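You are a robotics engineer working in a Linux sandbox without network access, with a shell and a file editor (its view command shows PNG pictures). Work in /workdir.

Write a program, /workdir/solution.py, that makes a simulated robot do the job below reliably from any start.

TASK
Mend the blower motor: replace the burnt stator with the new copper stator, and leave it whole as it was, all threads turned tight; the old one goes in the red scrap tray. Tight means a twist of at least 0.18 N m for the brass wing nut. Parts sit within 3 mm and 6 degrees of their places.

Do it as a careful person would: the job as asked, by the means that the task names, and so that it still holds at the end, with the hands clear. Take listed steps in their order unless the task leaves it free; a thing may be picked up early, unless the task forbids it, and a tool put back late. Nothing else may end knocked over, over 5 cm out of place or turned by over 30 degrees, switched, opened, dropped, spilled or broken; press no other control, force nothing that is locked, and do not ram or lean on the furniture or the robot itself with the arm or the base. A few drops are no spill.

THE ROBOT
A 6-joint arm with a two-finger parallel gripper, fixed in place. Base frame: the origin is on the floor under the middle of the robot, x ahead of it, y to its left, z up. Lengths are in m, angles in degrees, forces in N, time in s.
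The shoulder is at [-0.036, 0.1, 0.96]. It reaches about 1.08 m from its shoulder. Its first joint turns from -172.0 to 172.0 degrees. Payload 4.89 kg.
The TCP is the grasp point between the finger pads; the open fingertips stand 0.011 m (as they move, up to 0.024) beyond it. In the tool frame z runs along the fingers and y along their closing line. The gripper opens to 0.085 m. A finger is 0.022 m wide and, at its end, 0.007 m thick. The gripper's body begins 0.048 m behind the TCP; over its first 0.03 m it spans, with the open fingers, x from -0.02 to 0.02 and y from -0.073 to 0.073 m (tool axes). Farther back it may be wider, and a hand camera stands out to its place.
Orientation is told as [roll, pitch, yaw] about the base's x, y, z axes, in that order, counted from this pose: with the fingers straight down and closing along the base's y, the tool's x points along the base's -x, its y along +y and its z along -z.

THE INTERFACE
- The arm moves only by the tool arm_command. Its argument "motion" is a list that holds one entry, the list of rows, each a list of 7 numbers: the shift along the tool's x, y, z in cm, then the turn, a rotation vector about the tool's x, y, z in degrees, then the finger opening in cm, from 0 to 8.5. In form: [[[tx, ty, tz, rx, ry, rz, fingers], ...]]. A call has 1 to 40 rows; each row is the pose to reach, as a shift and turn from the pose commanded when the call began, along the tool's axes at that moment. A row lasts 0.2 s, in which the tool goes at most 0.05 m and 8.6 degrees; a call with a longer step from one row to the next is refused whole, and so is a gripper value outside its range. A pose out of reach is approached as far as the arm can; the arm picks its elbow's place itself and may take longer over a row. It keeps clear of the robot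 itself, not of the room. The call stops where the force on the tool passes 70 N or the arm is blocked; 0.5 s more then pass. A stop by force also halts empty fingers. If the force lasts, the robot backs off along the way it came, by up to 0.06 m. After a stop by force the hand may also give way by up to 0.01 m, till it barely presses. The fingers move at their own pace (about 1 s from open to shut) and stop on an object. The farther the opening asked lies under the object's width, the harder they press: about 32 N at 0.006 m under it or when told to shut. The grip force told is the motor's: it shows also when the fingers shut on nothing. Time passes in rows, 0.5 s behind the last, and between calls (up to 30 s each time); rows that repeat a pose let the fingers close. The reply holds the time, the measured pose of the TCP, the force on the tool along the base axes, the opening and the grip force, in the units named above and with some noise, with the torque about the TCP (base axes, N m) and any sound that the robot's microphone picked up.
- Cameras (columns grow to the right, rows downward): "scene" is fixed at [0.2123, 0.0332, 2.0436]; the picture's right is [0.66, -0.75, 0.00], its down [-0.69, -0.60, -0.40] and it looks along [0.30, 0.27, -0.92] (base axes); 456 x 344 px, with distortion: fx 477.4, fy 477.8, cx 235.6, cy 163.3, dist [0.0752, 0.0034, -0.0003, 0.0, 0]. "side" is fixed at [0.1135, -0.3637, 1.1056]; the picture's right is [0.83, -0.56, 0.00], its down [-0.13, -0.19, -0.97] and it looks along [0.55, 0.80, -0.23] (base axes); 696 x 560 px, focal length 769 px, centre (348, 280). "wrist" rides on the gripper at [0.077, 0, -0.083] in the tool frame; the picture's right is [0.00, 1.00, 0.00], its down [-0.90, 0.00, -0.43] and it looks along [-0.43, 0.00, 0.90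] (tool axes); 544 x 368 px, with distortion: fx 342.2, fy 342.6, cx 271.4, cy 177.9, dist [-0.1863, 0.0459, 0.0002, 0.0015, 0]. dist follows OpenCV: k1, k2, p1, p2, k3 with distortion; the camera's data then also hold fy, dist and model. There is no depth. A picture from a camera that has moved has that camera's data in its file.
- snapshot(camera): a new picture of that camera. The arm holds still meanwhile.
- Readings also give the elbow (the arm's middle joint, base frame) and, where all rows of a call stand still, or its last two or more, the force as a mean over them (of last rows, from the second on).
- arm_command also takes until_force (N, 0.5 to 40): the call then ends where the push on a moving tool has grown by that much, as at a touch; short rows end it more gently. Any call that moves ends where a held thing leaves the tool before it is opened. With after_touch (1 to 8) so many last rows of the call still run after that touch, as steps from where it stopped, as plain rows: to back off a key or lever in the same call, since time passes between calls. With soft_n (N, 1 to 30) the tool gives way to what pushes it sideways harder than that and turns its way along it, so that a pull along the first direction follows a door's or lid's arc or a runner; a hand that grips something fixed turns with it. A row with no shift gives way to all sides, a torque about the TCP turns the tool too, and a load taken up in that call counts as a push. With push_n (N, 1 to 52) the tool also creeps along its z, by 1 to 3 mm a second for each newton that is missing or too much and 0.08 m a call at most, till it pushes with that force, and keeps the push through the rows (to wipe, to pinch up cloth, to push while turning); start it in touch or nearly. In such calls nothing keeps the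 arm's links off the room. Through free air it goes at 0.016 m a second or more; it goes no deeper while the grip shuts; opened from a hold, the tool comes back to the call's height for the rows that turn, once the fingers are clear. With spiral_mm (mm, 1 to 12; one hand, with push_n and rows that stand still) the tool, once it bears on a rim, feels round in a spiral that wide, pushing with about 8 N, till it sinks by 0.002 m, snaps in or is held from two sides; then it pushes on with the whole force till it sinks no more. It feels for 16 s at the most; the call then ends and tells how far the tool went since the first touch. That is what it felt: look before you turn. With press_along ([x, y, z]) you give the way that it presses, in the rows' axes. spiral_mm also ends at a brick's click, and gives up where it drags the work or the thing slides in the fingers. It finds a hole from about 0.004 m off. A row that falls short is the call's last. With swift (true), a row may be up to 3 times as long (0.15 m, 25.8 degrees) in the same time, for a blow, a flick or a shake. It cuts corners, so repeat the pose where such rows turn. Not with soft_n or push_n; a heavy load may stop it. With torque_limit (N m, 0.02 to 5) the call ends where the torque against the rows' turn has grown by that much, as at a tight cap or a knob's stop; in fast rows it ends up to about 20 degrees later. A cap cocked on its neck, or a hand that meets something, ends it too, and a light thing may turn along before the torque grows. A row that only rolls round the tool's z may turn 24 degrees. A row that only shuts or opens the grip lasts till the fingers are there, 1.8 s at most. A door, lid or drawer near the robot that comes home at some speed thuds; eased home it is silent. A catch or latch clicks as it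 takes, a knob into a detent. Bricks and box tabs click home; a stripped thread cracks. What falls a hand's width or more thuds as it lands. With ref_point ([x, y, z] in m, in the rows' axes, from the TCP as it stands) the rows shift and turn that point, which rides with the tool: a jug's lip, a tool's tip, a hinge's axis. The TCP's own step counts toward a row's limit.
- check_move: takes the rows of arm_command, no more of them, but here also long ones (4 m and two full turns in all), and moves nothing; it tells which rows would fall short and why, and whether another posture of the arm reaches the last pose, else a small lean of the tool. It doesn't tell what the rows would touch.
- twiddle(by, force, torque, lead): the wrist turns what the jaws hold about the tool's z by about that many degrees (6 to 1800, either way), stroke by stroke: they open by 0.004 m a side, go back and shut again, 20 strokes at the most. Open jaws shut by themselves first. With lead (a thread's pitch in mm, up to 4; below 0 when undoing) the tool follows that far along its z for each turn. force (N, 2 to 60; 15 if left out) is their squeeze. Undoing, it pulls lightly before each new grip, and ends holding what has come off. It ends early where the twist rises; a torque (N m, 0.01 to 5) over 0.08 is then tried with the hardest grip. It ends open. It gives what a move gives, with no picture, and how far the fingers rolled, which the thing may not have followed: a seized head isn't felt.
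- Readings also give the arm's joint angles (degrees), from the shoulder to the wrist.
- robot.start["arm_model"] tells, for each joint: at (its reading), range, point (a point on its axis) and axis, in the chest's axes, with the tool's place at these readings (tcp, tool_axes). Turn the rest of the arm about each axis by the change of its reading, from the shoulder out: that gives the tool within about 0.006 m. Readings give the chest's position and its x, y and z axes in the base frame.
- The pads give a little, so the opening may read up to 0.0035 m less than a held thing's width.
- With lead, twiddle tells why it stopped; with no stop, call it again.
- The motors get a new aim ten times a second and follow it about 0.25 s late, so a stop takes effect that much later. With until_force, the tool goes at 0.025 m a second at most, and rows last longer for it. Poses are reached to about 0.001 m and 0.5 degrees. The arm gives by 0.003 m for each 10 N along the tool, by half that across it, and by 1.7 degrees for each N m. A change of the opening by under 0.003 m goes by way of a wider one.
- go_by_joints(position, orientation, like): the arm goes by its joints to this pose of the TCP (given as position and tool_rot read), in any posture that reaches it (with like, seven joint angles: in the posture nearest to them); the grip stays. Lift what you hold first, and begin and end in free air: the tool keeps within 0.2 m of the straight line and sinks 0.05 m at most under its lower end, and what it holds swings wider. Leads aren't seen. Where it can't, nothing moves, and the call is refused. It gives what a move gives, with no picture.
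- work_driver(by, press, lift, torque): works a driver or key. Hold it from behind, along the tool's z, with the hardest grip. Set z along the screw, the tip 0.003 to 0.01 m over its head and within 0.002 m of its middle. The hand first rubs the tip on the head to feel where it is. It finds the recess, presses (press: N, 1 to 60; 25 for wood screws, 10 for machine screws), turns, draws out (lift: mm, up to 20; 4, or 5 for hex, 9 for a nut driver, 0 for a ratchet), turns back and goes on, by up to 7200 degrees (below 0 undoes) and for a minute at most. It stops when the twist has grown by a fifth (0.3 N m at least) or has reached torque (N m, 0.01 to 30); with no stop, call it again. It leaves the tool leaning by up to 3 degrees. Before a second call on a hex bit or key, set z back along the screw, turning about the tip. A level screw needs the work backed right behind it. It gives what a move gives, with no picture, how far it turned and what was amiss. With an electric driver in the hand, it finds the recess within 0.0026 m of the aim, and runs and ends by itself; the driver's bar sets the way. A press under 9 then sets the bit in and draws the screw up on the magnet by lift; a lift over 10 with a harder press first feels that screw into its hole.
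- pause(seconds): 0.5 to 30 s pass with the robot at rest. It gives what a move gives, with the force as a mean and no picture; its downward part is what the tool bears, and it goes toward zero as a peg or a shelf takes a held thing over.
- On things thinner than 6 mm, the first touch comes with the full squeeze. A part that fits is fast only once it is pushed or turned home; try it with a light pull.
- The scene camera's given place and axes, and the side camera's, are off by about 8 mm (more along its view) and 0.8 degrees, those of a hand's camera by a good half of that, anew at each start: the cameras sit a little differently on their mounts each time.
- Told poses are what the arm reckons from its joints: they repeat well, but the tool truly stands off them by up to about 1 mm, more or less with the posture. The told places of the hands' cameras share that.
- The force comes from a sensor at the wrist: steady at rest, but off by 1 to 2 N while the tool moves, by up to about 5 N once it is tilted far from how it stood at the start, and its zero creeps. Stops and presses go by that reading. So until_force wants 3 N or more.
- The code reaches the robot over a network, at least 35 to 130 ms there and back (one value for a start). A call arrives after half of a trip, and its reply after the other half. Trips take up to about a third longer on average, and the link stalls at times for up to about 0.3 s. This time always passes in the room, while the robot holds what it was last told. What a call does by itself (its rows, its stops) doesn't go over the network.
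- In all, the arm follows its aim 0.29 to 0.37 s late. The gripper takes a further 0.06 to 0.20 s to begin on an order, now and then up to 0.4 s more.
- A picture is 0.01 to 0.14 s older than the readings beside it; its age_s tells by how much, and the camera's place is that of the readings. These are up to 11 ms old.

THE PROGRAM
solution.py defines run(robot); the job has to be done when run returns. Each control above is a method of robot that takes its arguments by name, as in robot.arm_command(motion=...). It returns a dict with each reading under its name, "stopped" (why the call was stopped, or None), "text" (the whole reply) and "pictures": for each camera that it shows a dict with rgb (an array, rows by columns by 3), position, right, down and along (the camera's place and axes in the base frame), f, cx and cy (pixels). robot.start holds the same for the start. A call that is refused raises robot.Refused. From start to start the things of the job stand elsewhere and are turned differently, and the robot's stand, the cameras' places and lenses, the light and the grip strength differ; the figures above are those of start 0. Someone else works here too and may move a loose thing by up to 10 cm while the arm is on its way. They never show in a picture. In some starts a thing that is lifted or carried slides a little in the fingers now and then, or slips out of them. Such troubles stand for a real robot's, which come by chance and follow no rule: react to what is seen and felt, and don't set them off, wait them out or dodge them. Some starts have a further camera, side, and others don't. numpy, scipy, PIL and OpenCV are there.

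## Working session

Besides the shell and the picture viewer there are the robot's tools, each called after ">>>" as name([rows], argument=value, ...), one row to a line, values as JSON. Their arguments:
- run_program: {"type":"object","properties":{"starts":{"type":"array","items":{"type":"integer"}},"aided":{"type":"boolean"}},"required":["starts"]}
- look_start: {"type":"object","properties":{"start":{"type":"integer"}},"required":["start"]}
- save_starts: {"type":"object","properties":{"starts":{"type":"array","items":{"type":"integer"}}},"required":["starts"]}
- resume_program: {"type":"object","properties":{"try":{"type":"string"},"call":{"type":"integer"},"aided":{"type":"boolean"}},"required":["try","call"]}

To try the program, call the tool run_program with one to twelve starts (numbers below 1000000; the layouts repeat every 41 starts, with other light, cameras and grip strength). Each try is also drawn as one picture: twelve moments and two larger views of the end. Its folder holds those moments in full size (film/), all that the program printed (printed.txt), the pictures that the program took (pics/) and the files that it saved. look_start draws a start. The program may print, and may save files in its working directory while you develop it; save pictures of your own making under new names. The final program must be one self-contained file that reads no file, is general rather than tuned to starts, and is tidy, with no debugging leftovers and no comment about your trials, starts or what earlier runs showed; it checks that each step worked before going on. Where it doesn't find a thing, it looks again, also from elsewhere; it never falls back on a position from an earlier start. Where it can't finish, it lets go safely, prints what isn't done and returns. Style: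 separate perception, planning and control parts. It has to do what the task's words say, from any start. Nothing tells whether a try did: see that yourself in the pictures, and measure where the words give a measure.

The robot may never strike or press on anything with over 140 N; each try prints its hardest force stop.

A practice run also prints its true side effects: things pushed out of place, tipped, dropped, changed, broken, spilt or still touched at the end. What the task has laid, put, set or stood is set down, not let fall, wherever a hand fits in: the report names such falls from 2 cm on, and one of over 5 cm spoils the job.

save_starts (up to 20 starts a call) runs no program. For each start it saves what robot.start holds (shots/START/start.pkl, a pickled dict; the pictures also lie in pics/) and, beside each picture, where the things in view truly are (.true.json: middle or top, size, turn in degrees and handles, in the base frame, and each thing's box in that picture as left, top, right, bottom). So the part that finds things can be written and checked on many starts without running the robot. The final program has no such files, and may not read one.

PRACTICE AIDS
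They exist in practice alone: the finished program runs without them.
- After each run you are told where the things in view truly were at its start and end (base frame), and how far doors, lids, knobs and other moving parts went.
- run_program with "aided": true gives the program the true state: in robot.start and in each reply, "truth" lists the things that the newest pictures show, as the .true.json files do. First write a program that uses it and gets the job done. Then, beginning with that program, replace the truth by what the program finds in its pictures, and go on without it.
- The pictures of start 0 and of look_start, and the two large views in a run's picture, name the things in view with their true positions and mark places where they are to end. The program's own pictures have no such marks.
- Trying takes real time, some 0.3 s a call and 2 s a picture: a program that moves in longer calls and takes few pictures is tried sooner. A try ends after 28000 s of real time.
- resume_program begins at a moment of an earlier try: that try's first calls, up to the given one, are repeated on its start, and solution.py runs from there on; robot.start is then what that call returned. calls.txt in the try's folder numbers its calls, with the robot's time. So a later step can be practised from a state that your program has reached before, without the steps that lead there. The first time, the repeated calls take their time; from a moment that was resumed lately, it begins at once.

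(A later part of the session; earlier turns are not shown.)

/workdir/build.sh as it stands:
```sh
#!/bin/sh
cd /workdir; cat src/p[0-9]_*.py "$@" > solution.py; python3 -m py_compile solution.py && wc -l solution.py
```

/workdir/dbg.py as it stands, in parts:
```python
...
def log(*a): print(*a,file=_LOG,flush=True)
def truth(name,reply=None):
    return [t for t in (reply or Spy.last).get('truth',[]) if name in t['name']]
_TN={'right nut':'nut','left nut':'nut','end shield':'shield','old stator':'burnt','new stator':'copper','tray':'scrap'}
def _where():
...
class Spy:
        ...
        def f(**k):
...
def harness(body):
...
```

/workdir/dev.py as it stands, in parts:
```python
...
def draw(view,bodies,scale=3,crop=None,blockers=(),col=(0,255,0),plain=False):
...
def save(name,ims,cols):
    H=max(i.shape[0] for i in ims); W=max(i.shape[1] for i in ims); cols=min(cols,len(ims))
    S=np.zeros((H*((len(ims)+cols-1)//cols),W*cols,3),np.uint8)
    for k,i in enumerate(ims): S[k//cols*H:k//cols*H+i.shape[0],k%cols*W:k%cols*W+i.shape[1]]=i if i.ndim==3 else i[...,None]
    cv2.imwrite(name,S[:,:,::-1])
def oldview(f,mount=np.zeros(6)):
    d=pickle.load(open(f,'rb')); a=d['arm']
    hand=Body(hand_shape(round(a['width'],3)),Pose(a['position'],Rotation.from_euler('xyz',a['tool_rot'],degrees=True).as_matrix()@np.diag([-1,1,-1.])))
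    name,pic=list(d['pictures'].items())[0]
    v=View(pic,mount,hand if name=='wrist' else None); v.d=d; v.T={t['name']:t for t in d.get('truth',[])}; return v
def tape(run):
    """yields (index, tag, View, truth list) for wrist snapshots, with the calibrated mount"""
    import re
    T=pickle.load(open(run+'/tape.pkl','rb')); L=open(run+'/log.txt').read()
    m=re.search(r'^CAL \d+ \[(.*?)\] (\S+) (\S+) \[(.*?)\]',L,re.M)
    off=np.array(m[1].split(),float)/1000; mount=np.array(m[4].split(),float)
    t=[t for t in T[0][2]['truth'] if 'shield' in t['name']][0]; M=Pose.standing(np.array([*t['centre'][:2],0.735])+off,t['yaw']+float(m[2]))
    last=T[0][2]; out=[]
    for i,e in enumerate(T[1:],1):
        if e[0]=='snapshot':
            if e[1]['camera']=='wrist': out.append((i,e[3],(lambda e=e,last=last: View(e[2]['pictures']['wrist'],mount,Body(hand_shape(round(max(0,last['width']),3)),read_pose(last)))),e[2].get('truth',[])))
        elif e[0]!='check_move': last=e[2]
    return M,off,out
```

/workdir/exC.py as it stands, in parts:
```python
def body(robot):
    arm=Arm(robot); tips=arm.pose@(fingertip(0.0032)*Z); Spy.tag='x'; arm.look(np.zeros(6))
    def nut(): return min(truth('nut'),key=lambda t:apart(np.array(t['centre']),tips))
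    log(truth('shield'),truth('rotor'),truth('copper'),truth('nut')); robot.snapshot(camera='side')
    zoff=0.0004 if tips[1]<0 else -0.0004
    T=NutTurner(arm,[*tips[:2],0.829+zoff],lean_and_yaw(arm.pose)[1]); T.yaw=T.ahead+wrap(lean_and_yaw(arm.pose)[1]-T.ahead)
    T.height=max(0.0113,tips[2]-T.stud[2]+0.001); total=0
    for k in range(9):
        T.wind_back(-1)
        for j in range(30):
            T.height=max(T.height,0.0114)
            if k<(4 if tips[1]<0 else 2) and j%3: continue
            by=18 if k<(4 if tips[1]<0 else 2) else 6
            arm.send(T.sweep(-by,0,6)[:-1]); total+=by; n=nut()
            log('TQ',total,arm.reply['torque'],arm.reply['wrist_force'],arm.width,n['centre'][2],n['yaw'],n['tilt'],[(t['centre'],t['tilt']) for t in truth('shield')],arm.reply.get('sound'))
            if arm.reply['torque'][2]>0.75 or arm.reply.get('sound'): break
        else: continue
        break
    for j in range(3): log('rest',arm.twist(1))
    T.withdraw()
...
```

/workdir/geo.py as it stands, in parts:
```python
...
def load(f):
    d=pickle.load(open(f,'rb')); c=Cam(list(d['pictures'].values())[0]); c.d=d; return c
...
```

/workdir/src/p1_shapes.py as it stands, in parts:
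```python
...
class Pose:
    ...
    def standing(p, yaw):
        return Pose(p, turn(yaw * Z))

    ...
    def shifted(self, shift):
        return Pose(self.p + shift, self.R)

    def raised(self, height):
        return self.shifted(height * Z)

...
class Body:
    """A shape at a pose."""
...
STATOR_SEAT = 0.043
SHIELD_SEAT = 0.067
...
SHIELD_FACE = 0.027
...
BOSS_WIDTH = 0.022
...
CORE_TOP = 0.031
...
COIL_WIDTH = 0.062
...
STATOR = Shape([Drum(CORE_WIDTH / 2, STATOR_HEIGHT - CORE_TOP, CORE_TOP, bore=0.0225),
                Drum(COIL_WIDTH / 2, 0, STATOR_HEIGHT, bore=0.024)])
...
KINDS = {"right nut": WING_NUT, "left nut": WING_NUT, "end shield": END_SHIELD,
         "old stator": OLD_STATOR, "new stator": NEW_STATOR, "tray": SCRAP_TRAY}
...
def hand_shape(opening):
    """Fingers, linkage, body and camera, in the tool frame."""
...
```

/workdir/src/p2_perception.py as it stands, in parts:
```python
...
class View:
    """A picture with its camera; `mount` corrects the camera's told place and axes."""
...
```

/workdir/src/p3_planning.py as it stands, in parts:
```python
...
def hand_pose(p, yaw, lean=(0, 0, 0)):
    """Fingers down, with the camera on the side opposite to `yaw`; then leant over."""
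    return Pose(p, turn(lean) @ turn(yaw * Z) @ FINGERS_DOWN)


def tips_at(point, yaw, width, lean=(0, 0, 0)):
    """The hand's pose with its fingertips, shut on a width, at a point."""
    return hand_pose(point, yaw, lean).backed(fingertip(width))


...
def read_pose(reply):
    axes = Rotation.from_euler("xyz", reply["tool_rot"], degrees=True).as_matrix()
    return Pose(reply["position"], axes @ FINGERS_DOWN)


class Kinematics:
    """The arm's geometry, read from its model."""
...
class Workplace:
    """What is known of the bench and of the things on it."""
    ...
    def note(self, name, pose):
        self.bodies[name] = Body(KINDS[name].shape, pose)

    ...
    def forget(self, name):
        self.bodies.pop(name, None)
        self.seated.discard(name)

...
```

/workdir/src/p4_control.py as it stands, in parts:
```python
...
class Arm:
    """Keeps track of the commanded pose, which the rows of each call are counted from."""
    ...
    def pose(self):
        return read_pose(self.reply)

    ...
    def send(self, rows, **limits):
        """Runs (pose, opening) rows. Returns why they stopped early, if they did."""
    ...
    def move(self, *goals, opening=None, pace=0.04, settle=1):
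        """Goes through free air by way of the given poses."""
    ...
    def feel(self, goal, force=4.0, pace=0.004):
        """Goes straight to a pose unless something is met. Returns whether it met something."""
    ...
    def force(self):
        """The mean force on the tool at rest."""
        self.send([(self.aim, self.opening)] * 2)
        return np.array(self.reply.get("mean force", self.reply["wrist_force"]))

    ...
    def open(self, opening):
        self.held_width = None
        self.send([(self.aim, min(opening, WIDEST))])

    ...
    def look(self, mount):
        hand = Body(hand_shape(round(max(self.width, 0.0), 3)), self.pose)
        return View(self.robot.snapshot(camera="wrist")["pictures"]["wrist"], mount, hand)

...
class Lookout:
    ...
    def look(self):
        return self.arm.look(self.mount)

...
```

```bash
cd /workdir
awk '/STEP take_shield_off/,/STEP fit_stator/' runs/019_start0/log.txt | grep -v 'snap\|FIND\|JUDGE\|look_at.go' | cut -c1-150
cat > exD.py <<'EOF'


def probe(arm,tag,zs):
    base=arm.aim; out=[]
    for z in zs:
        arm.send([(base.raised(z/1000),arm.opening)]*2); f=arm.force()
        out.append('%.1f:%.2f/%.1f%s'%(z,(arm.pose.p[2]-base.p[2])*1000,f[2],arm.reply.get('sound') or ''))
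    log('PROBE',tag,*out); arm.send([(base,arm.opening)]*2)
def body(robot):
    arm=Arm(robot); K=arm.kinematics; arm.look(np.zeros(6)); M=Pose.standing([0.6798,0.4298,0.7346],-90)
    up=[0,0.3,0.6,1,1.5,2,3,4]; down=[3,2,1,0.5,0,-0.5,-1,-2,-3,-5,-7,-9,-3,0,0.5,1,1.5,2,3,4]
    g=tips_at(M@np.array([0,0,SHIELD_SEAT+SHIELD_FACE+0.002]),0,BOSS_WIDTH)
    arm.move(Pose([*arm.aim.p[:2],0.93],arm.aim.R),g.raised(0.07),g,opening=0.045); log('zero',arm.force()); arm.open(0.015)
    probe(arm,'shield first',up+down); Spy.tag='x'
    arm.move(g.raised(0.075),pace=0.01); p=hand_pose([0.55,0.50,g.p[2]-0.067],0); arm.move(p.raised(0.142),p.raised(0.01)); arm.feel(p.raised(-0.002),pace=0.002); arm.open(0.045); p=arm.aim
    s=tips_at(M@np.array([0,0,STATOR_SEAT+CORE_TOP+0.001]),0,COIL_WIDTH)
    arm.move(p.raised(0.14),s.raised(0.1),opening=0.078); arm.move(s,pace=0.01); log('zero',arm.force()); arm.open(0.054)
    probe(arm,'stator first',up+down[:9]+down[13:])
    arm.open(0.078); arm.move(s.raised(0.1),p.raised(0.14),p.raised(0.02)); arm.move(p,opening=0.045); arm.open(0.015)
    arm.move(p.raised(0.142),g.raised(0.075)); arm.feel(g.raised(0.003),pace=0.003); arm.move(g); log('zero',arm.force())
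    probe(arm,'shield again',down)
    arm.open(0.045); arm.move(g.raised(0.07)); arm.look(np.zeros(6)); log(truth(''))
run=harness(body)
EOF
./build.sh dbg.py exD.py
```

```text
STEP take_shield_off end shield call 109
  110 t274 pick.go.move 13  0.6792 0.4299 0.8601 | 0.1 0.2 30.2 F 0.7 -0.3 0.5 Tz 0.0 w 0.0449 0.1  
  111 t275 fetch.pick.move 1  0.6792 0.43 0.8603 | 0.1 0.2 30.2 F 0.61 -0.3 0.35 Tz 0.01 w 0.0449 0.1  
  112 t276 fetch.pick.feel 3 until=4 0.6792 0.43 0.8545 | 0.1 0.2 30.2 F -0.2 -0.9 0.2 Tz -0.01 w 0.0449 0.2  
  113 t277 fetch.pick.move 2  0.6792 0.43 0.8547 | 0.1 0.2 30.2 F -0.28 -0.73 0.07 Tz 0.0 w 0.0449 0.1  
  114 t279 take.grip.open 1  0.6793 0.4299 0.8547 | 0.1 0.2 30.2 F -0.05 -1.26 -0.02 Tz 0.0 w 0.0216 26.8  
  115 t283 fetch.lift.feel 17 until=20 0.6793 0.4299 0.9275 | 0.1 0.2 30.2 F 0.6 -0.2 -2.0 Tz 0.01 w 0.0216 26.1  
LOAD end shield [-0.38  0.19  0.02] [-0.   0.   0.3]
  117 t286 carry.go.move 10  0.5488 0.4703 0.8354 | 0.1 0.2 30.2 F 0.3 -1.4 -1.1 Tz 0.02 w 0.0216 26.4  
  118 t288 park.set_down.feel 10 until=3 0.549 0.4701 0.7956 | 0.1 0.2 30.2 F -0.1 -0.8 -1.2 Tz -0.01 w 0.0216 25.7  
  119 t291 park.set_down.feel 10 until=3 0.5491 0.4703 0.7879 | 0.1 0.2 30.2 F 0.4 -0.6 0.6 Tz -0.02 w 0.0216 25.9 stopped in row 10: the force on the
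  120 t292 set_down.let_go.open 1  0.5491 0.4703 0.7879 | 0.1 0.2 30.2 F 0.14 -0.25 0.28 Tz -0.01 w 0.0452 0.0  
  121 t294 set_down.let_go.move 4  0.5488 0.4705 0.8004 | 0.1 0.2 30.2 F 0.1 -0.6 -0.8 Tz -0.01 w 0.0452 0.0  
STEP scrap old stator call 121
  126 t303 pick.go.move 15  0.6794 0.4301 0.8357 | -0.1 0.0 29.8 F -0.3 -0.6 0.3 Tz -0.01 w 0.078 0.1  
  127 t304 fetch.pick.move 1  0.6794 0.4301 0.8358 | -0.1 0.0 29.8 F -0.23 -0.4 0.14 Tz -0.01 w 0.078 0.0  
  128 t305 fetch.pick.feel 3 until=4 0.6793 0.4303 0.8282 | -0.1 0.0 29.8 F 0.1 -0.7 0.3 Tz 0.01 w 0.078 0.1  
  129 t307 fetch.pick.move 2  0.6793 0.4303 0.8284 | -0.1 0.0 29.8 F 0.03 -0.69 0.09 Tz 0.01 w 0.078 0.1  
  130 t308 take.grip.open 1  0.6793 0.4303 0.8285 | -0.1 0.0 29.8 F -0.05 -0.83 0.39 Tz -0.01 w 0.0615 25.7  
  131 t313 fetch.lift.feel 21 until=20 0.6795 0.4301 0.9246 | -0.1 0.0 29.8 F 0.1 -1.1 -5.0 Tz 0.0 w 0.0615 24.9  
  132 t317 carry.go.move 13  0.5912 0.1545 0.8349 | -0.2 0.1 -4.5 F 0.8 0.1 -4.8 Tz -0.01 w 0.0615 25.1  
  133 t320 scrap.set_down.feel 10 until=3 0.592 0.1547 0.7951 | -0.2 0.1 -4.5 F 0.0 -0.6 -3.7 Tz 0.0 w 0.0615 25.9  
  134 t322 scrap.set_down.feel 10 until=3 0.5923 0.1549 0.7896 | -0.2 0.1 -4.5 F 0.2 -0.4 -2.8 Tz -0.01 w 0.0615 25.7 stopped in row 8: the force on t
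  135 t323 set_down.let_go.open 1  0.5923 0.1549 0.7896 | -0.2 0.1 -4.5 F 0.59 -0.5 0.1 Tz 0.01 w 0.078 0.1  
  136 t324 set_down.let_go.move 3  0.5919 0.1542 0.8009 | -0.2 0.1 -4.5 F -0.3 -0.2 -0.7 Tz -0.01 w 0.0784 0.0  
STEP fit_stator new stator call 136
1780 solution.py
```

>>> resume_program(try="runs/019_start0", call=109, aided=true)

```text
start 0: the program ran to its end; ended at 484 s after 171 calls; force stops 0; side effects: none; picture: runs/022_start0/film.png
truly, at the start (base frame, m): new copper stator middle [0.73, 0.301, 0.754], turned -39.0 degrees; motor rotor middle [0.68, 0.43, 0.818], turned -90.0 degrees; motor end shield middle [0.68, 0.43, 0.821], turned -90.0 degrees; brass wing nut middle [0.68, 0.477, 0.837], turned -90.0 degrees; brass wing nut middle [0.68, 0.383, 0.837], turned -90.0 degrees; burnt stator middle [0.68, 0.43, 0.797], turned -90.0 degrees; motor scrap top [0.59, 0.155, 0.739], turned -94.0 degrees
truly, at the end (base frame, m): new copper stator middle [0.73, 0.301, 0.754], turned -39.0 degrees; motor rotor middle [0.68, 0.43, 0.818], turned -90.0 degrees; motor end shield middle [0.68, 0.429, 0.821], turned -89.0 degrees; brass wing nut middle [0.67, 0.572, 0.743], turned -120.0 degrees; brass wing nut middle [0.559, 0.382, 0.743], turned -90.0 degrees; burnt stator middle [0.68, 0.429, 0.797], turned -90.0 degrees; motor scrap top [0.59, 0.155, 0.739], turned -94.0 degrees; rotor block middle [0.765, 0.595, 0.747], turned -90.0 degrees; blower motor leaflet middle [0.938, 0.429, 0.868], turned -92.0 degrees; red scrap tray middle [0.59, 0.155, 0.749], turned -94.0 degrees
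calls 170 t 484.4 cpu 1
```

```bash
cd /workdir && grep 'PROBE\|zero' runs/022_start0/log.txt | cut -c1-600; cat runs/022_start0/calls.txt | tail -3; grep -c . runs/022_start0/log.txt; grep -i 'click\|thud\|crack' runs/0*/log.txt | cut -c1-200 | head
```

```text
zero [ 0.3  -0.57 -0.24]
PROBE shield first 0.0:-0.24/-0.3 0.3:-0.24/-0.0 0.6:0.16/0.0 1.0:0.16/-0.2 1.5:0.66/-0.5 2.0:1.26/-0.2 3.0:2.26/-1.4 4.0:3.06/-1.4 3.0:2.16/-1.4 2.0:1.76/-0.8 1.0:0.26/-0.7 0.5:-0.14/-1.0 0.0:-0.54/-1.0 -0.5:-0.54/0.0 -1.0:-0.54/2.7 -2.0:-0.54/4.8 -3.0:-0.54/6.8 -5.0:-0.64/10.5 -7.0:-0.64/14.4 -9.0:-1.54/16.4 -3.0:-1.54/4.7 0.0:-0.74/-1.4 0.5:-0.14/-1.4 1.0:-0.14/-1.5 1.5:0.56/-1.4 2.0:1.06/-1.5 3.0:2.06/-1.8 4.0:3.06/-1.3
zero [ -8.48 -12.55  40.87]
PROBE stator first 0.0:0.30/13.8 0.3:0.30/13.8 0.6:0.30/13.7 1.0:0.40/12.0 1.5:0.40/12.0 2.0:0.50/10.4 3.0:0.50/7.9 4.0:0.60/6.2 3.0:0.50/7.5 2.0:0.40/9.7 1.0:0.30/11.9 0.5:0.40/13.6 0.0:0.40/13.7 -0.5:0.40/13.7 -1.0:0.20/15.6 -2.0:0.10/17.1 -3.0:0.00/19.1 0.0:0.30/14.5 0.5:0.30/14.1 1.0:0.40/12.5 1.5:0.40/12.4 2.0:0.50/10.6 3.0:0.70/8.5 4.0:0.80/6.1
zero [ 0.41  3.83 -0.03]
PROBE shield again 3.0:2.76/-2.4 2.0:2.86/-2.2 1.0:2.86/-0.1 0.5:2.26/1.1 0.0:1.86/0.9 -0.5:1.76/0.7 -1.0:1.06/0.8 -2.0:0.66/3.1 -3.0:0.56/3.3 -5.0:-1.74/2.9 -7.0:-1.84/7.0 -9.0:-1.94/11.0 -3.0:-1.74/-0.3 0.0:0.16/-3.0 0.5:1.06/-3.0 1.0:1.26/-2.8 1.5:1.36/-2.7 2.0:2.36/-2.0 3.0:3.46/-2.7 4.0:4.26/-2.2
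278 482.7 s arm_command
279 484.4 s arm_command
280 484.4 s snapshot
177
```

```bash
cd /workdir && cat > t12.py <<'EOF'
import pickle,sys
for run in sys.argv[1:]:
    T=pickle.load(open(run+'/tape.pkl','rb')); last=None; print(run)
    for i,e in enumerate(T):
        tr=e[2].get('truth',[])
        s=[(t['name'][6:12],t['centre'],t['yaw'],t['tilt'],t['foot_top_z']) for t in tr if 'shield' in t['name'] and t['centre'][2]>0.8 and t['centre'][2]<0.83]
        n=[t['centre'][2] for t in tr if 'nut' in t['name']]
        k=[(t['centre'],t['tilt'],t['foot_top_z']) for t in tr if 'stator' in t['name'] and 0.79<t['centre'][2]<0.81]
        if s and (s,k)!=last: print(i,e[3] if len(e)>3 else '',s[0][1:],n,k); last=(s,k)
EOF
python3 t12.py runs/017_start0 runs/019_start0 runs/019_start5 | cut -c1-190
```

```text
runs/017_start0
0  ([0.68, 0.43, 0.821], -90.0, 0, [0.802, 0.841]) [0.837, 0.837] [([0.68, 0.43, 0.797], 0, [0.778, 0.816])]
21 cal ([0.68, 0.43, 0.822], -90.0, 0, [0.802, 0.841]) [0.837, 0.838] [([0.68, 0.43, 0.797], 0, [0.778, 0.816])]
81 held ([0.68, 0.43, 0.821], -90.0, 0, [0.802, 0.841]) [0.837, 0.838] [([0.68, 0.43, 0.797], 0, [0.778, 0.816])]
82 held ([0.68, 0.43, 0.822], -90.0, 0, [0.802, 0.841]) [0.837, 0.838] [([0.68, 0.43, 0.797], 0, [0.778, 0.816])]
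83 held ([0.68, 0.43, 0.821], -90.0, 0, [0.802, 0.841]) [0.837, 0.838] [([0.68, 0.43, 0.797], 0, [0.778, 0.816])]
128 held ([0.68, 0.43, 0.822], -90.0, 0, [0.802, 0.841]) [0.838, 0.837] [([0.68, 0.43, 0.797], 0, [0.778, 0.816])]
186 held ([0.68, 0.43, 0.821], -90.0, 0, [0.802, 0.841]) [0.838, 0.837] [([0.68, 0.43, 0.797], 0, [0.778, 0.816])]
runs/019_start0
0  ([0.68, 0.43, 0.821], -90.0, 0, [0.802, 0.841]) [0.837, 0.837] [([0.68, 0.43, 0.797], 0, [0.778, 0.816])]
22 _p.take_nut_off.undo ([0.68, 0.43, 0.822], -90.0, 0, [0.802, 0.841]) [0.837, 0.838] [([0.68, 0.43, 0.797], 0, [0.778, 0.816])]
69 _p.take_nut_off.undo ([0.68, 0.43, 0.821], -90.0, 0, [0.802, 0.841]) [0.838, 0.743] [([0.68, 0.43, 0.797], 0, [0.778, 0.816])]
114 take.grip.open ([0.68, 0.43, 0.822], -90.0, 0, [0.802, 0.841]) [0.743, 0.743] [([0.68, 0.43, 0.797], 0, [0.778, 0.816])]
117 carry.go.move ([0.55, 0.471, 0.802], -90.0, 0, [0.782, 0.821]) [0.743, 0.743] [([0.68, 0.43, 0.797], 0, [0.778, 0.816])]
186 fit_shield.lower_over_shaft.feel_round ([0.681, 0.43, 0.822], -90.0, 0, [0.802, 0.841]) [0.743, 0.743] [([0.68, 0.43, 0.797], 0, [0.778, 0.816])]
188 fit_shield.lower_over_shaft.feel_round ([0.679, 0.43, 0.822], -90.0, 0, [0.802, 0.841]) [0.743, 0.743] [([0.68, 0.43, 0.797], 0, [0.778, 0.816])]
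189 fit_shield.lower_over_shaft.feel ([0.68, 0.43, 0.822], -90.0, 0, [0.802, 0.841]) [0.743, 0.743] [([0.68, 0.43, 0.797], 0, [0.778, 0.816])]
190 fit_shield.lower_over_shaft.feel_round ([0.681, 0.429, 0.822], -90.0, 0, [0.802, 0.841]) [0.743, 0.743] [([0.68, 0.43, 0.797], 0, [0.778, 0.816])]
191 fit_shield.let_go.open ([0.681, 0.429, 0.821], -90.0, 0, [0.802, 0.841]) [0.743, 0.743] [([0.68, 0.43, 0.797], 0, [0.778, 0.816])]
253 fit_nut.do_up.stroke_down ([0.681, 0.429, 0.822], -90.0, 0, [0.802, 0.841]) [0.743, 0.837] [([0.68, 0.43, 0.797], 0, [0.778, 0.816])]
270 do_up.tighten.twist ([0.681, 0.429, 0.822], -90.0, 0, [0.802, 0.842]) [0.743, 0.837] [([0.68, 0.43, 0.797], 0, [0.778, 0.816])]
282 do_up.tighten.twist ([0.681, 0.429, 0.822], -90.0, 1, [0.802, 0.842]) [0.743, 0.837] [([0.68, 0.43, 0.797], 0, [0.778, 0.816])]
309 do_up.tighten.twist ([0.68, 0.429, 0.822], -90.0, 1, [0.802, 0.842]) [0.743, 0.837] [([0.68, 0.43, 0.797], 0, [0.778, 0.816])]
318 do_up.tighten.twist ([0.68, 0.429, 0.822], -90.0, 1, [0.802, 0.843]) [0.743, 0.837] [([0.68, 0.43, 0.797], 0, [0.778, 0.816])]
321 do_up.tighten.twist ([0.68, 0.429, 0.822], -90.0, 1, [0.801, 0.843]) [0.743, 0.837] [([0.68, 0.43, 0.797], 0, [0.778, 0.816])]
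363 do_up.tighten.twist ([0.68, 0.429, 0.822], -90.0, 2, [0.801, 0.843]) [0.743, 0.837] [([0.68, 0.43, 0.797], 0, [0.778, 0.816])]
370 do_up.tighten.twist ([0.68, 0.429, 0.822], -90.0, 2, [0.801, 0.844]) [0.743, 0.837] [([0.68, 0.43, 0.797], 0, [0.778, 0.816])]
390 do_up.tighten.twist ([0.68, 0.429, 0.823], -90.0, 2, [0.801, 0.844]) [0.743, 0.837] [([0.68, 0.43, 0.797], 0, [0.778, 0.816])]
447 fit_nut.do_up.stroke_down ([0.68, 0.429, 0.822], -90.0, 2, [0.801, 0.844]) [0.84, 0.837] [([0.68, 0.43, 0.797], 0, [0.778, 0.816])]
449 fit_nut.do_up.stroke_down ([0.68, 0.429, 0.822], -90.0, 1, [0.801, 0.843]) [0.839, 0.837] [([0.68, 0.43, 0.797], 0, [0.778, 0.816])]
451 fit_nut.do_up.stroke_down ([0.681, 0.429, 0.822], -90.0, 1, [0.801, 0.843]) [0.839, 0.837] [([0.68, 0.43, 0.797], 1, [0.778, 0.817])]
452 do_up.stroke_down.wind_back ([0.681, 0.429, 0.822], -90.0, 1, [0.801, 0.843]) [0.839, 0.837] [([0.68, 0.43, 0.797], 0, [0.778, 0.817])]
453 fit_nut.do_up.stroke_down ([0.681, 0.429, 0.822], -90.0, 1, [0.802, 0.842]) [0.839, 0.837] [([0.68, 0.43, 0.797], 1, [0.778, 0.817])]
455 fit_nut.do_up.stroke_down ([0.681, 0.429, 0.822], -90.0, 1, [0.802, 0.842]) [0.838, 0.837] [([0.68, 0.43, 0.797], 0, [0.778, 0.817])]
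456 do_up.stroke_down.wind_back ([0.681, 0.429, 0.822], -90.0, 1, [0.802, 0.842]) [0.838, 0.837] [([0.68, 0.43, 0.797], 0, [0.778, 0.816])]
488 fit_nut.do_up.stroke_down ([0.681, 0.429, 0.822], -90.0, 0, [0.802, 0.842]) [0.838, 0.837] [([0.68, 0.43, 0.797], 0, [0.778, 0.816])]
489 do_up.tighten.open ([0.681, 0.43, 0.822], -90.0, 0, [0.802, 0.842]) [0.838, 0.837] [([0.68, 0.43, 0.797], 0, [0.778, 0.816])]
533 fit_nut.do_up.tighten ([0.681, 0.43, 0.822], -90.0, 0, [0.802, 0.841]) [0.838, 0.837] [([0.68, 0.43, 0.797], 0, [0.778, 0.816])]
681 fit_nut.do_up.tighten ([0.681, 0.43, 0.821], -90.0, 0, [0.802, 0.841]) [0.838, 0.837] [([0.68, 0.43, 0.797], 0, [0.778, 0.816])]
runs/019_start5
0  ([0.38, -0.73, 0.821], -180.0, 0, [0.802, 0.841]) [0.837, 0.837] [([0.38, -0.73, 0.797], 0, [0.778, 0.816])]
22 _p.take_nut_off.undo ([0.38, -0.73, 0.822], -180.0, 0, [0.802, 0.841]) [0.837, 0.838] [([0.38, -0.73, 0.797], 0, [0.778, 0.816])]
75 _p.take_nut_off.undo ([0.38, -0.73, 0.821], -180.0, 0, [0.802, 0.841]) [0.838, 0.743] [([0.38, -0.73, 0.797], 0, [0.778, 0.816])]
126 take.grip.open ([0.38, -0.73, 0.822], 180.0, 0, [0.802, 0.841]) [0.743, 0.743] [([0.38, -0.73, 0.797], 0, [0.778, 0.816])]
129 carry.go.move ([0.419, -0.596, 0.804], -180.0, 0, [0.785, 0.824]) [0.743, 0.743] [([0.38, -0.73, 0.797], 0, [0.778, 0.816])]
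178 fetch.lift.feel ([0.419, -0.595, 0.801], -179.0, 0, [0.781, 0.82]) [0.743, 0.743] [([0.38, -0.73, 0.797], 0, [0.778, 0.816])]
182 fit_shield.lower_over_shaft.feel ([0.38, -0.73, 0.822], -179.0, 0, [0.802, 0.841]) [0.743, 0.743] [([0.38, -0.73, 0.797], 0, [0.778, 0.816])]
183 fit_shield.let_go.open ([0.38, -0.73, 0.821], -179.0, 0, [0.802, 0.841]) [0.743, 0.743] [([0.38, -0.73, 0.797], 0, [0.778, 0.816])]
263 fit_nut.do_up.stroke_down ([0.38, -0.73, 0.822], -179.0, 1, [0.802, 0.842]) [0.743, 0.837] [([0.38, -0.73, 0.797], 0, [0.778, 0.816])]
265 fit_nut.do_up.stroke_down ([0.38, -0.73, 0.823], -180.0, 2, [0.801, 0.844]) [0.743, 0.837] [([0.38, -0.73, 0.797], 0, [0.778, 0.816])]
275 fit_nut.do_up.tighten ([0.38, -0.73, 0.823], -180.0, 2, [0.801, 0.845]) [0.743, 0.837] [([0.38, -0.73, 0.797], 0, [0.778, 0.816])]
276 do_up.tighten.twist ([0.38, -0.73, 0.823], -180.0, 2, [0.801, 0.844]) [0.743, 0.837] [([0.38, -0.73, 0.797], 0, [0.778, 0.816])]
279 fit_nut.do_up.tighten ([0.38, -0.73, 0.823], -180.0, 2, [0.801, 0.845]) [0.743, 0.837] [([0.38, -0.73, 0.797], 0, [0.778, 0.816])]
292 do_up.tighten.twist ([0.38, -0.73, 0.823], -180.0, 3, [0.801, 0.845]) [0.743, 0.837] [([0.38, -0.73, 0.797], 0, [0.778, 0.816])]
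310 fit_nut.do_up.tighten ([0.38, -0.73, 0.823], -180.0, 3, [0.801, 0.846]) [0.743, 0.837] [([0.38, -0.73, 0.797], 0, [0.778, 0.816])]
353 do_up.tighten.twist ([0.38, -0.73, 0.824], -180.0, 3, [0.801, 0.846]) [0.743, 0.837] [([0.38, -0.73, 0.797], 0, [0.778, 0.816])]
354 fit_nut.do_up.tighten ([0.38, -0.73, 0.824], -180.0, 3, [0.801, 0.847]) [0.743, 0.837] [([0.38, -0.73, 0.797], 0, [0.778, 0.816])]
355 do_up.tighten.twist ([0.38, -0.73, 0.824], -180.0, 3, [0.801, 0.846]) [0.743, 0.837] [([0.38, -0.73, 0.797], 0, [0.778, 0.816])]
358 fit_nut.do_up.tighten ([0.38, -0.73, 0.824], -180.0, 3, [0.8, 0.847]) [0.743, 0.837] [([0.38, -0.73, 0.797], 0, [0.778, 0.816])]
359 do_up.tighten.twist ([0.38, -0.73, 0.824], -180.0, 3, [0.801, 0.847]) [0.743, 0.837] [([0.38, -0.73, 0.797], 0, [0.778, 0.816])]
360 do_up.tighten.twist ([0.38, -0.73, 0.824], -180.0, 3, [0.801, 0.846]) [0.743, 0.837] [([0.38, -0.73, 0.797], 0, [0.778, 0.816])]
362 fit_nut.do_up.tighten ([0.38, -0.73, 0.824], -180.0, 3, [0.8, 0.847]) [0.743, 0.837] [([0.38, -0.73, 0.797], 0, [0.778, 0.816])]
363 do_up.stroke_down.wind_back ([0.38, -0.73, 0.824], -180.0, 3, [0.801, 0.847]) [0.743, 0.837] [([0.38, -0.73, 0.797], 0, [0.778, 0.816])]
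364 fit_nut.do_up.stroke_down ([0.38, -0.73, 0.824], -180.0, 4, [0.801, 0.847]) [0.743, 0.837] [([0.38, -0.73, 0.797], 0, [0.778, 0.816])]
380 do_up.tighten.twist ([0.38, -0.73, 0.824], -180.0, 4, [0.801, 0.847]) [0.743, 0.837] [([0.381, -0.73, 0.797], 0, [0.778, 0.816])]
382 fit_nut.do_up.tighten ([0.38, -0.73, 0.824], -180.0, 4, [0.8, 0.847]) [0.743, 0.837] [([0.381, -0.73, 0.797], 0, [0.778, 0.816])]
383 do_up.tighten.twist ([0.38, -0.73, 0.824], -180.0, 4, [0.801, 0.847]) [0.743, 0.837] [([0.381, -0.73, 0.797], 0, [0.778, 0.816])]
386 fit_nut.do_up.tighten ([0.38, -0.73, 0.824], -180.0, 4, [0.8, 0.847]) [0.743, 0.837] [([0.381, -0.73, 0.797], 0, [0.778, 0.816])]
387 do_up.tighten.twist ([0.38, -0.73, 0.824], -180.0, 4, [0.801, 0.847]) [0.743, 0.837] [([0.381, -0.73, 0.797], 0, [0.778, 0.816])]
390 fit_nut.do_up.tighten ([0.38, -0.73, 0.824], -180.0, 4, [0.8, 0.847]) [0.743, 0.837] [([0.381, -0.73, 0.797], 0, [0.778, 0.816])]
391 do_up.tighten.twist ([0.38, -0.73, 0.824], -180.0, 4, [0.801, 0.847]) [0.743, 0.837] [([0.381, -0.73, 0.797], 0, [0.778, 0.816])]
394 fit_nut.do_up.tighten ([0.38, -0.73, 0.824], -180.0, 4, [0.8, 0.847]) [0.743, 0.837] [([0.381, -0.73, 0.797], 0, [0.778, 0.816])]
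396 do_up.tighten.twist ([0.38, -0.73, 0.824], -180.0, 4, [0.801, 0.847]) [0.743, 0.837] [([0.381, -0.73, 0.797], 0, [0.778, 0.816])]
397 do_up.tighten.twist ([0.38, -0.73, 0.824], -180.0, 4, [0.8, 0.847]) [0.743, 0.837] [([0.381, -0.73, 0.797], 0, [0.778, 0.816])]
421 _p.fit_nut.open ([0.38, -0.73, 0.823], -180.0, 3, [0.801, 0.846]) [0.842, 0.837] [([0.38, -0.73, 0.797], 1, [0.778, 0.817])]
423 fit_nut.find_hub.feel ([0.38, -0.73, 0.824], -180.0, 4, [0.801, 0.847]) [0.843, 0.837] [([0.381, -0.73, 0.797], 0, [0.778, 0.816])]
427 fit_nut.do_up.stroke_down ([0.38, -0.73, 0.823], 180.0, 3, [0.801, 0.846]) [0.842, 0.837] [([0.38, -0.73, 0.797], 1, [0.778, 0.817])]
428 do_up.stroke_down.wind_back ([0.38, -0.73, 0.823], -180.0, 3, [0.801, 0.846]) [0.842, 0.837] [([0.38, -0.73, 0.797], 1, [0.778, 0.817])]
429 fit_nut.do_up.stroke_down ([0.38, -0.73, 0.823], 180.0, 3, [0.801, 0.845]) [0.842, 0.837] [([0.38, -0.73, 0.797], 1, [0.778, 0.817])]
435 fit_nut.do_up.stroke_down ([0.38, -0.73, 0.823], 180.0, 2, [0.801, 0.845]) [0.841, 0.837] [([0.38, -0.73, 0.798], 1, [0.778, 0.817])]
437 fit_nut.do_up.stroke_down ([0.38, -0.73, 0.823], 180.0, 2, [0.801, 0.845]) [0.841, 0.837] [([0.38, -0.73, 0.798], 1, [0.778, 0.818])]
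439 fit_nut.do_up.stroke_down ([0.38, -0.73, 0.823], 180.0, 2, [0.801, 0.844]) [0.84, 0.837] [([0.38, -0.73, 0.798], 2, [0.778, 0.818])]
440 do_up.stroke_down.wind_back ([0.38, -0.73, 0.823], 180.0, 2, [0.801, 0.844]) [0.84, 0.837] [([0.38, -0.73, 0.798], 1, [0.778, 0.818])]
441 fit_nut.do_up.stroke_down ([0.38, -0.73, 0.823], 180.0, 2, [0.801, 0.844]) [0.84, 0.837] [([0.38, -0.73, 0.798], 2, [0.778, 0.818])]
442 do_up.tighten.open ([0.38, -0.73, 0.823], 180.0, 2, [0.801, 0.844]) [0.84, 0.837] [([0.38, -0.73, 0.798], 1, [0.778, 0.818])]
482 fit_nut.do_up.tighten ([0.38, -0.73, 0.822], 180.0, 2, [0.801, 0.844]) [0.84, 0.837] [([0.38, -0.73, 0.798], 1, [0.778, 0.818])]
554 do_up.tighten.twist ([0.38, -0.73, 0.822], 180.0, 2, [0.801, 0.843]) [0.84, 0.837] [([0.38, -0.73, 0.798], 1, [0.778, 0.818])]
567 do_up.tighten.twist ([0.38, -0.73, 0.822], 180.0, 2, [0.801, 0.843]) [0.84, 0.837] [([0.38, -0.73, 0.798], 1, [0.778, 0.817])]
568 do_up.stroke_down.wind_back ([0.38, -0.73, 0.822], 180.0, 2, [0.801, 0.843]) [0.84, 0.837] [([0.38, -0.73, 0.798], 1, [0.778, 0.818])]
570 do_up.tighten.open ([0.38, -0.73, 0.822], 180.0, 2, [0.801, 0.844]) [0.84, 0.837] [([0.38, -0.73, 0.798], 1, [0.778, 0.817])]
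575 do_up.tighten.open ([0.38, -0.73, 0.822], 180.0, 2, [0.801, 0.843]) [0.84, 0.837] [([0.38, -0.73, 0.798], 1, [0.778, 0.818])]
577 do_up.tighten.twist ([0.38, -0.73, 0.822], 180.0, 2, [0.801, 0.843]) [0.84, 0.837] [([0.38, -0.73, 0.798], 1, [0.778, 0.817])]
578 do_up.tighten.twist ([0.38, -0.73, 0.822], 180.0, 2, [0.801, 0.843]) [0.84, 0.837] [([0.38, -0.73, 0.798], 1, [0.778, 0.818])]
579 fit_nut.do_up.tighten ([0.38, -0.73, 0.822], 180.0, 2, [0.801, 0.843]) [0.84, 0.837] [([0.38, -0.73, 0.798], 1, [0.778, 0.817])]
580 do_up.tighten.twist ([0.38, -0.73, 0.822], 180.0, 2, [0.801, 0.843]) [0.84, 0.837] [([0.38, -0.73, 0.798], 1, [0.778, 0.818])]
581 do_up.tighten.twist ([0.38, -0.73, 0.822], 180.0, 2, [0.801, 0.843]) [0.84, 0.837] [([0.38, -0.73, 0.798], 1, [0.778, 0.817])]
622 fit_nut.do_up.tighten ([0.38, -0.73, 0.822], 180.0, 1, [0.801, 0.843]) [0.84, 0.837] [([0.38, -0.73, 0.798], 1, [0.778, 0.817])]
623 do_up.tighten.twist ([0.38, -0.73, 0.822], 180.0, 2, [0.801, 0.843]) [0.84, 0.837] [([0.38, -0.73, 0.798], 1, [0.778, 0.817])]
626 fit_nut.do_up.tighten ([0.38, -0.73, 0.822], 180.0, 1, [0.801, 0.843]) [0.84, 0.837] [([0.38, -0.73, 0.798], 1, [0.778, 0.817])]
636 do_up.tighten.open ([0.38, -0.73, 0.822], 180.0, 2, [0.801, 0.843]) [0.84, 0.837] [([0.38, -0.73, 0.798], 1, [0.778, 0.817])]
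641 do_up.tighten.open ([0.38, -0.73, 0.822], 180.0, 1, [0.801, 0.843]) [0.84, 0.837] [([0.38, -0.73, 0.798], 1, [0.778, 0.817])]
736 do_up.tighten.twist ([0.38, -0.73, 0.822], 180.0, 1, [0.801, 0.843]) [0.839, 0.837] [([0.38, -0.73, 0.797], 1, [0.778, 0.817])]
748 fit_nut.do_up.stroke_down ([0.38, -0.73, 0.822], 180.0, 1, [0.801, 0.843]) [0.839, 0.837] [([0.38, -0.73, 0.798], 1, [0.778, 0.817])]
755 do_up.tighten.twist ([0.38, -0.73, 0.822], 180.0, 1, [0.801, 0.843]) [0.839, 0.837] [([0.38, -0.73, 0.797], 1, [0.778, 0.817])]
779 fit_nut.do_up.stroke_down ([0.38, -0.73, 0.822], 179.0, 1, [0.801, 0.843]) [0.839, 0.837] [([0.38, -0.73, 0.797], 1, [0.778, 0.817])]
780 do_up.stroke_down.wind_back ([0.38, -0.73, 0.822], 179.0, 1, [0.802, 0.842]) [0.839, 0.837] [([0.38, -0.73, 0.797], 1, [0.778, 0.817])]
794 do_up.tighten.twist ([0.38, -0.73, 0.822], 179.0, 1, [0.802, 0.842]) [0.839, 0.837] [([0.38, -0.73, 0.797], 0, [0.778, 0.817])]
821 do_up.tighten.twist ([0.38, -0.73, 0.822], 179.0, 1, [0.802, 0.842]) [0.839, 0.837] [([0.38, -0.73, 0.797], 0, [0.778, 0.816])]
822 fit_nut.do_up.tighten ([0.38, -0.73, 0.822], 179.0, 1, [0.802, 0.842]) [0.839, 0.837] [([0.38, -0.73, 0.797], 0, [0.778, 0.817])]
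824 do_up.tighten.twist ([0.38, -0.73, 0.822], 179.0, 1, [0.802, 0.842]) [0.839, 0.837] [([0.38, -0.73, 0.797], 0, [0.778, 0.816])]
843 fit_nut.do_up.stroke_down ([0.38, -0.73, 0.822], 179.0, 1, [0.802, 0.842]) [0.838, 0.837] [([0.38, -0.73, 0.797], 0, [0.778, 0.817])]
844 do_up.tighten.open ([0.38, -0.73, 0.822], 179.0, 1, [0.802, 0.842]) [0.838, 0.837] [([0.38, -0.73, 0.797], 0, [0.778, 0.816])]
```

```bash
cd /workdir && cat > t13.py <<'EOF'
import pickle,sys,numpy as np
for run in sys.argv[1:]:
    T=pickle.load(open(run+'/tape.pkl','rb')); print(run)
    studs=[t['centre'] for t in T[0][2]['truth'] if 'nut' in t['name']]
    for s in studs:
        last=None; tot=0; out=[]; lz=None
        for i,e in enumerate(T):
            n=[t for t in e[2].get('truth',[]) if 'nut' in t['name'] and np.hypot(t['centre'][0]-s[0],t['centre'][1]-s[1])<0.002 and 0.83<t['centre'][2]<0.8435]
            if not n:
                continue
            n=n[0]; w=e[3] if len(e)>3 else ''
            if last is not None:
                d=n['yaw']-last
                if 'undo' in w: d=(d+90)%360-90
                else: d=(d+270)%360-270
                tot+=d
            if last is None or ('find_hub' in w and 'fit_nut' in w): 
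                if tot: out.append('|end %d|'%tot)
                tot=0
            last=n['yaw']
            if n['centre'][2]!=lz: out.append('%d:%.3f@%d(%d)'%(i,n['centre'][2],tot,n['yaw'])); lz=n['centre'][2]
        print(s,*out,'end',tot,last)
EOF
python3 t13.py runs/019_start0 runs/019_start5
```

```text
runs/019_start0
[0.68, 0.477, 0.837] 0:0.837@0(-90) 69:0.838@180(90) 73:0.839@540(90) 79:0.840@1080(-90) 83:0.841@1440(-90) 93:0.842@1980(90) |end 2158| 435:0.841@-360(-92) 445:0.840@-900(88) 449:0.839@-1260(88) 455:0.838@-1800(-92) 713:0.837@-2160(-92) end -2160.0 -92.0
[0.68, 0.383, 0.837] 0:0.837@0(-90) 22:0.838@180(90) 26:0.839@540(90) 32:0.840@1080(-90) 36:0.841@1440(-90) 46:0.842@1980(90) |end 2151| 229:0.841@-360(-99) 239:0.840@-900(81) 243:0.839@-1260(81) 249:0.838@-1800(-99) 253:0.837@-2160(-99) |end -2310| end 2.0 113.0
runs/019_start5
[0.427, -0.73, 0.837] 0:0.837@0(-180) 75:0.838@180(0) 79:0.839@540(0) 85:0.840@1080(180) 89:0.841@1440(180) 99:0.842@1980(0) 419:0.843@2148(168) 421:0.842@2147(167) |end 2148| 423:0.843@0(168) 427:0.842@-180(-12) 435:0.841@-540(-12) 439:0.840@-900(-12) 688:0.839@-1286(-38) 843:0.838@-1741(-133) end -1795.0 173.0
[0.333, -0.73, 0.837] 0:0.837@0(-180) 22:0.838@180(0) 26:0.839@540(0) 32:0.840@1080(180) 36:0.841@1440(180) 46:0.842@1980(0) |end 2321| 208:0.841@-360(-19) 218:0.840@-900(161) 222:0.839@-1260(161) 228:0.838@-1800(-19) 263:0.837@-2186(-45) |end -2391| end 14.0 124.0
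```

```bash
cd /workdir
grep -n 'withdraw' runs/019_start0/log.txt | head -2 | cut -c1-120;  awk '/STEP fit_nut right/,/STEP fit_nut left/' runs/019_start0/log.txt | grep 'tighten 2' | awk '{printf "%s:%s ",$11,$17}' | fold -w 200; echo;  awk '/STEP fit_nut right/,/STEP fit_nut left/' runs/019_start5/log.txt | grep 'tighten 2' | awk '{printf "%s:%s ",$11,$17}' | fold -w 200
sed -i 's/(4 if tips\[1\]<0 else 2)/0/g; s/for k in range(9)/for k in range(2)/' exC.py; ./build.sh dbg.py exC.py
```

```text
494:  408 t755 fit_nut.withdraw.open 1  0.68 0.3825 0.8634 | 0.0 -0.1 110.9 F 0.32 -0.17 0.8 Tz -0.02 w 0.0201 0.1  
495:  409 t757 fit_nut.withdraw.move 4  0.6803 0.3825 0.9066 | 0.0 -0.1 110.4 F 0.2 0.5 -0.4 Tz 0.01 w 0.0201 0.0  
53.0:0.08 47.9:0.08 43.3:0.09 38.2:0.11 33.1:0.12 20.0:0.15 14.8:0.16 9.8:0.18 5.1:0.19 0.0:0.21 -4.7:0.2 -9.6:0.24 -14.6:0.23 -19.8:0.26 -23.9:0.29 -28.4:0.29 -32.3:0.28 -36.5:0.31 -38.3:0.29 135.6:0
.31 133.4:0.33 131.7:0.31 129.5:0.32 127.3:0.31 125.2:0.32 122.4:0.34 120.4:0.33 118.6:0.31 116.4:0.33 114.0:0.31 111.2:0.38 
-25.0:0.07 -30.1:0.05 -35.4:0.03 -40.1:0.06 -45.3:0.05 -141.3:0.11 -146.2:0.12 -151.4:0.12 -156.1:0.15 -161.2:0.15 -166.4:0.15 7.7:0.14 2.7:0.19 -2.5:0.18 -7.5:0.2 -12.2:0.21 -17.3:0.18 -22.2:0.24 -26
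.7:0.26 -30.0:0.24 -34.5:0.28 -38.7:0.26 -42.6:0.27 -46.1:0.28 -49.4:0.3 -55.9:0.31 -58.2:0.31 -62.0:0.36 -63.8:0.31 -66.0:0.34 -68.3:0.34 -70.2:0.33 1780 solution.py
```

>>> resume_program(try="runs/019_start0", call=407, aided=true)

```text
start 0: the program ran to its end; ended at 788 s after 4 calls; force stops 0; side effects: none; picture: runs/023_start0/film.png
truly, at the start (base frame, m): new copper stator middle [0.73, 0.301, 0.754], turned -39.0 degrees; motor rotor middle [0.68, 0.43, 0.818], turned -90.0 degrees; motor end shield middle [0.68, 0.43, 0.821], turned -90.0 degrees; brass wing nut middle [0.68, 0.477, 0.837], turned -90.0 degrees; brass wing nut middle [0.68, 0.383, 0.837], turned -90.0 degrees; burnt stator middle [0.68, 0.43, 0.797], turned -90.0 degrees; motor scrap top [0.59, 0.155, 0.739], turned -94.0 degrees
truly, at the end (base frame, m): new copper stator middle [0.728, 0.311, 0.754], turned -36.0 degrees; motor rotor middle [0.68, 0.43, 0.818], turned -79.0 degrees; white thrust collar middle [0.68, 0.43, 0.812], turned -79.0 degrees; motor end shield middle [0.575, 0.462, 0.755], turned -95.0 degrees; brass wing nut middle [0.67, 0.572, 0.743], turned -120.0 degrees; brass wing nut middle [0.559, 0.382, 0.743], turned -90.0 degrees; burnt stator middle [0.593, 0.155, 0.758], turned -124.0 degrees; motor scrap top [0.59, 0.155, 0.739], turned -94.0 degrees; red scrap tray middle [0.59, 0.155, 0.749], turned -94.0 degrees; rotor block middle [0.765, 0.595, 0.747], turned -90.0 degrees; blower motor leaflet middle [0.938, 0.429, 0.868], turned -92.0 degrees; green plug middle [0.677, -0.039, 0.741], turned -90.0 degrees; green lead middle [0.58, -0.065, 0.738]
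Traceback (most recent call last):
  File "solution.py", line 1752, in run
    try: body(spy)
         ~~~~^^^^^
  File "solution.py", line 1768, in body
    T.wind_back(-1)
    ~~~~~~~~~~~^^^^
  File "solution.py", line 1468, in wind_back
    raise Upset("the fingers missed the nut's wings")
<run_path>.Upset: the fingers missed the nut's wings

calls 3 t 788.0 cpu 0
```

```bash
cd /workdir && cat >> dev.py <<'EOF'
TN={'right nut':'nut','left nut':'nut','end shield':'shield','old stator':'burnt','new stator':'copper','tray':'scrap'}
class Shot:
    def __init__(s,run,i,e,last,K,T0):
        s.run,s.i,s.e,s.last,s.K,s.tag,s.st=run,i,e,last,K,e[3],e[4]; s.truth=e[2].get('truth',[])
        t=[t for t in T0.get('truth',[]) if 'shield' in t['name']]
        s.off=s.st['motor'][0]-[*t[0]['centre'][:2],0.735] if t else np.zeros(3)
        s.id=run.split('/')[-1].replace('_start','s')+':%d'%i
    def view(s): return View(s.e[2]['pictures']['wrist'],s.st['mount'],Body(hand_shape(round(max(0,s.last['width']),3)),read_pose(s.last)))
    def place(s):
        W=Workplace(s.K,Pose(*s.st['motor']))
        for n in list(W.bodies):
            if n in KINDS: W.forget(n)
        for n,p in s.st['bodies'].items():
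            if n in KINDS: W.note(n,Pose(*p))
        W.seated=set(s.st['seated']); return W
    def held(s):
        h=s.st['held']; return h and (h[0],read_pose(s.last)@Pose(*h[1:]))
    def t(s,name): return [t for t in s.truth if TN[name] in t['name'] and 'tray' not in t['name']]
    def true_pose(s,name,k=0):
        t=s.t(name)[k]; P=Pose.standing((0,0,0),t['yaw']); return P.shifted(np.array(t['centre'])+s.off-P@KINDS[name].shape.middle)
def shots(run):
    T=pickle.load(open(run+'/tape.pkl','rb')); last=T[0][2]; K=Kinematics(last); out=[]
    for i,e in enumerate(T[1:],1):
        if e[0]=='snapshot':
            if e[1]['camera']=='wrist' and e[4]: out.append(Shot(run,i,e,last,K,T[0][2]))
        elif e[0]!='check_move': last=e[2]
    return out
EOF
cat > t14.py <<'EOF'
exec(open('dev.py').read())
ims=[]
for run,ids in (('runs/019_start5',None),):
    for s in shots(run):
        if s.t('new stator') and 148<s.i<166:
            print(s.id,s.tag); v=s.view(); b=Body(STATOR,s.true_pose('new stator'))
            if 'pick' in s.tag or 'load' in s.tag: ims+=[draw(v,[b],2,140,plain=True),draw(v,[b],2,140)]
save('v/a.png',ims[::2]+ims[1::2],3)
EOF
python3 t14.py
```

```text
019s5:150 fetch.locate.look_at
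019s5:152 fetch.locate.look_at
019s5:154 fetch.pick.confirm
019s5:157 fetch.pick.confirm
019s5:162 fit_stator.lower_over_shaft.look_at_load
```

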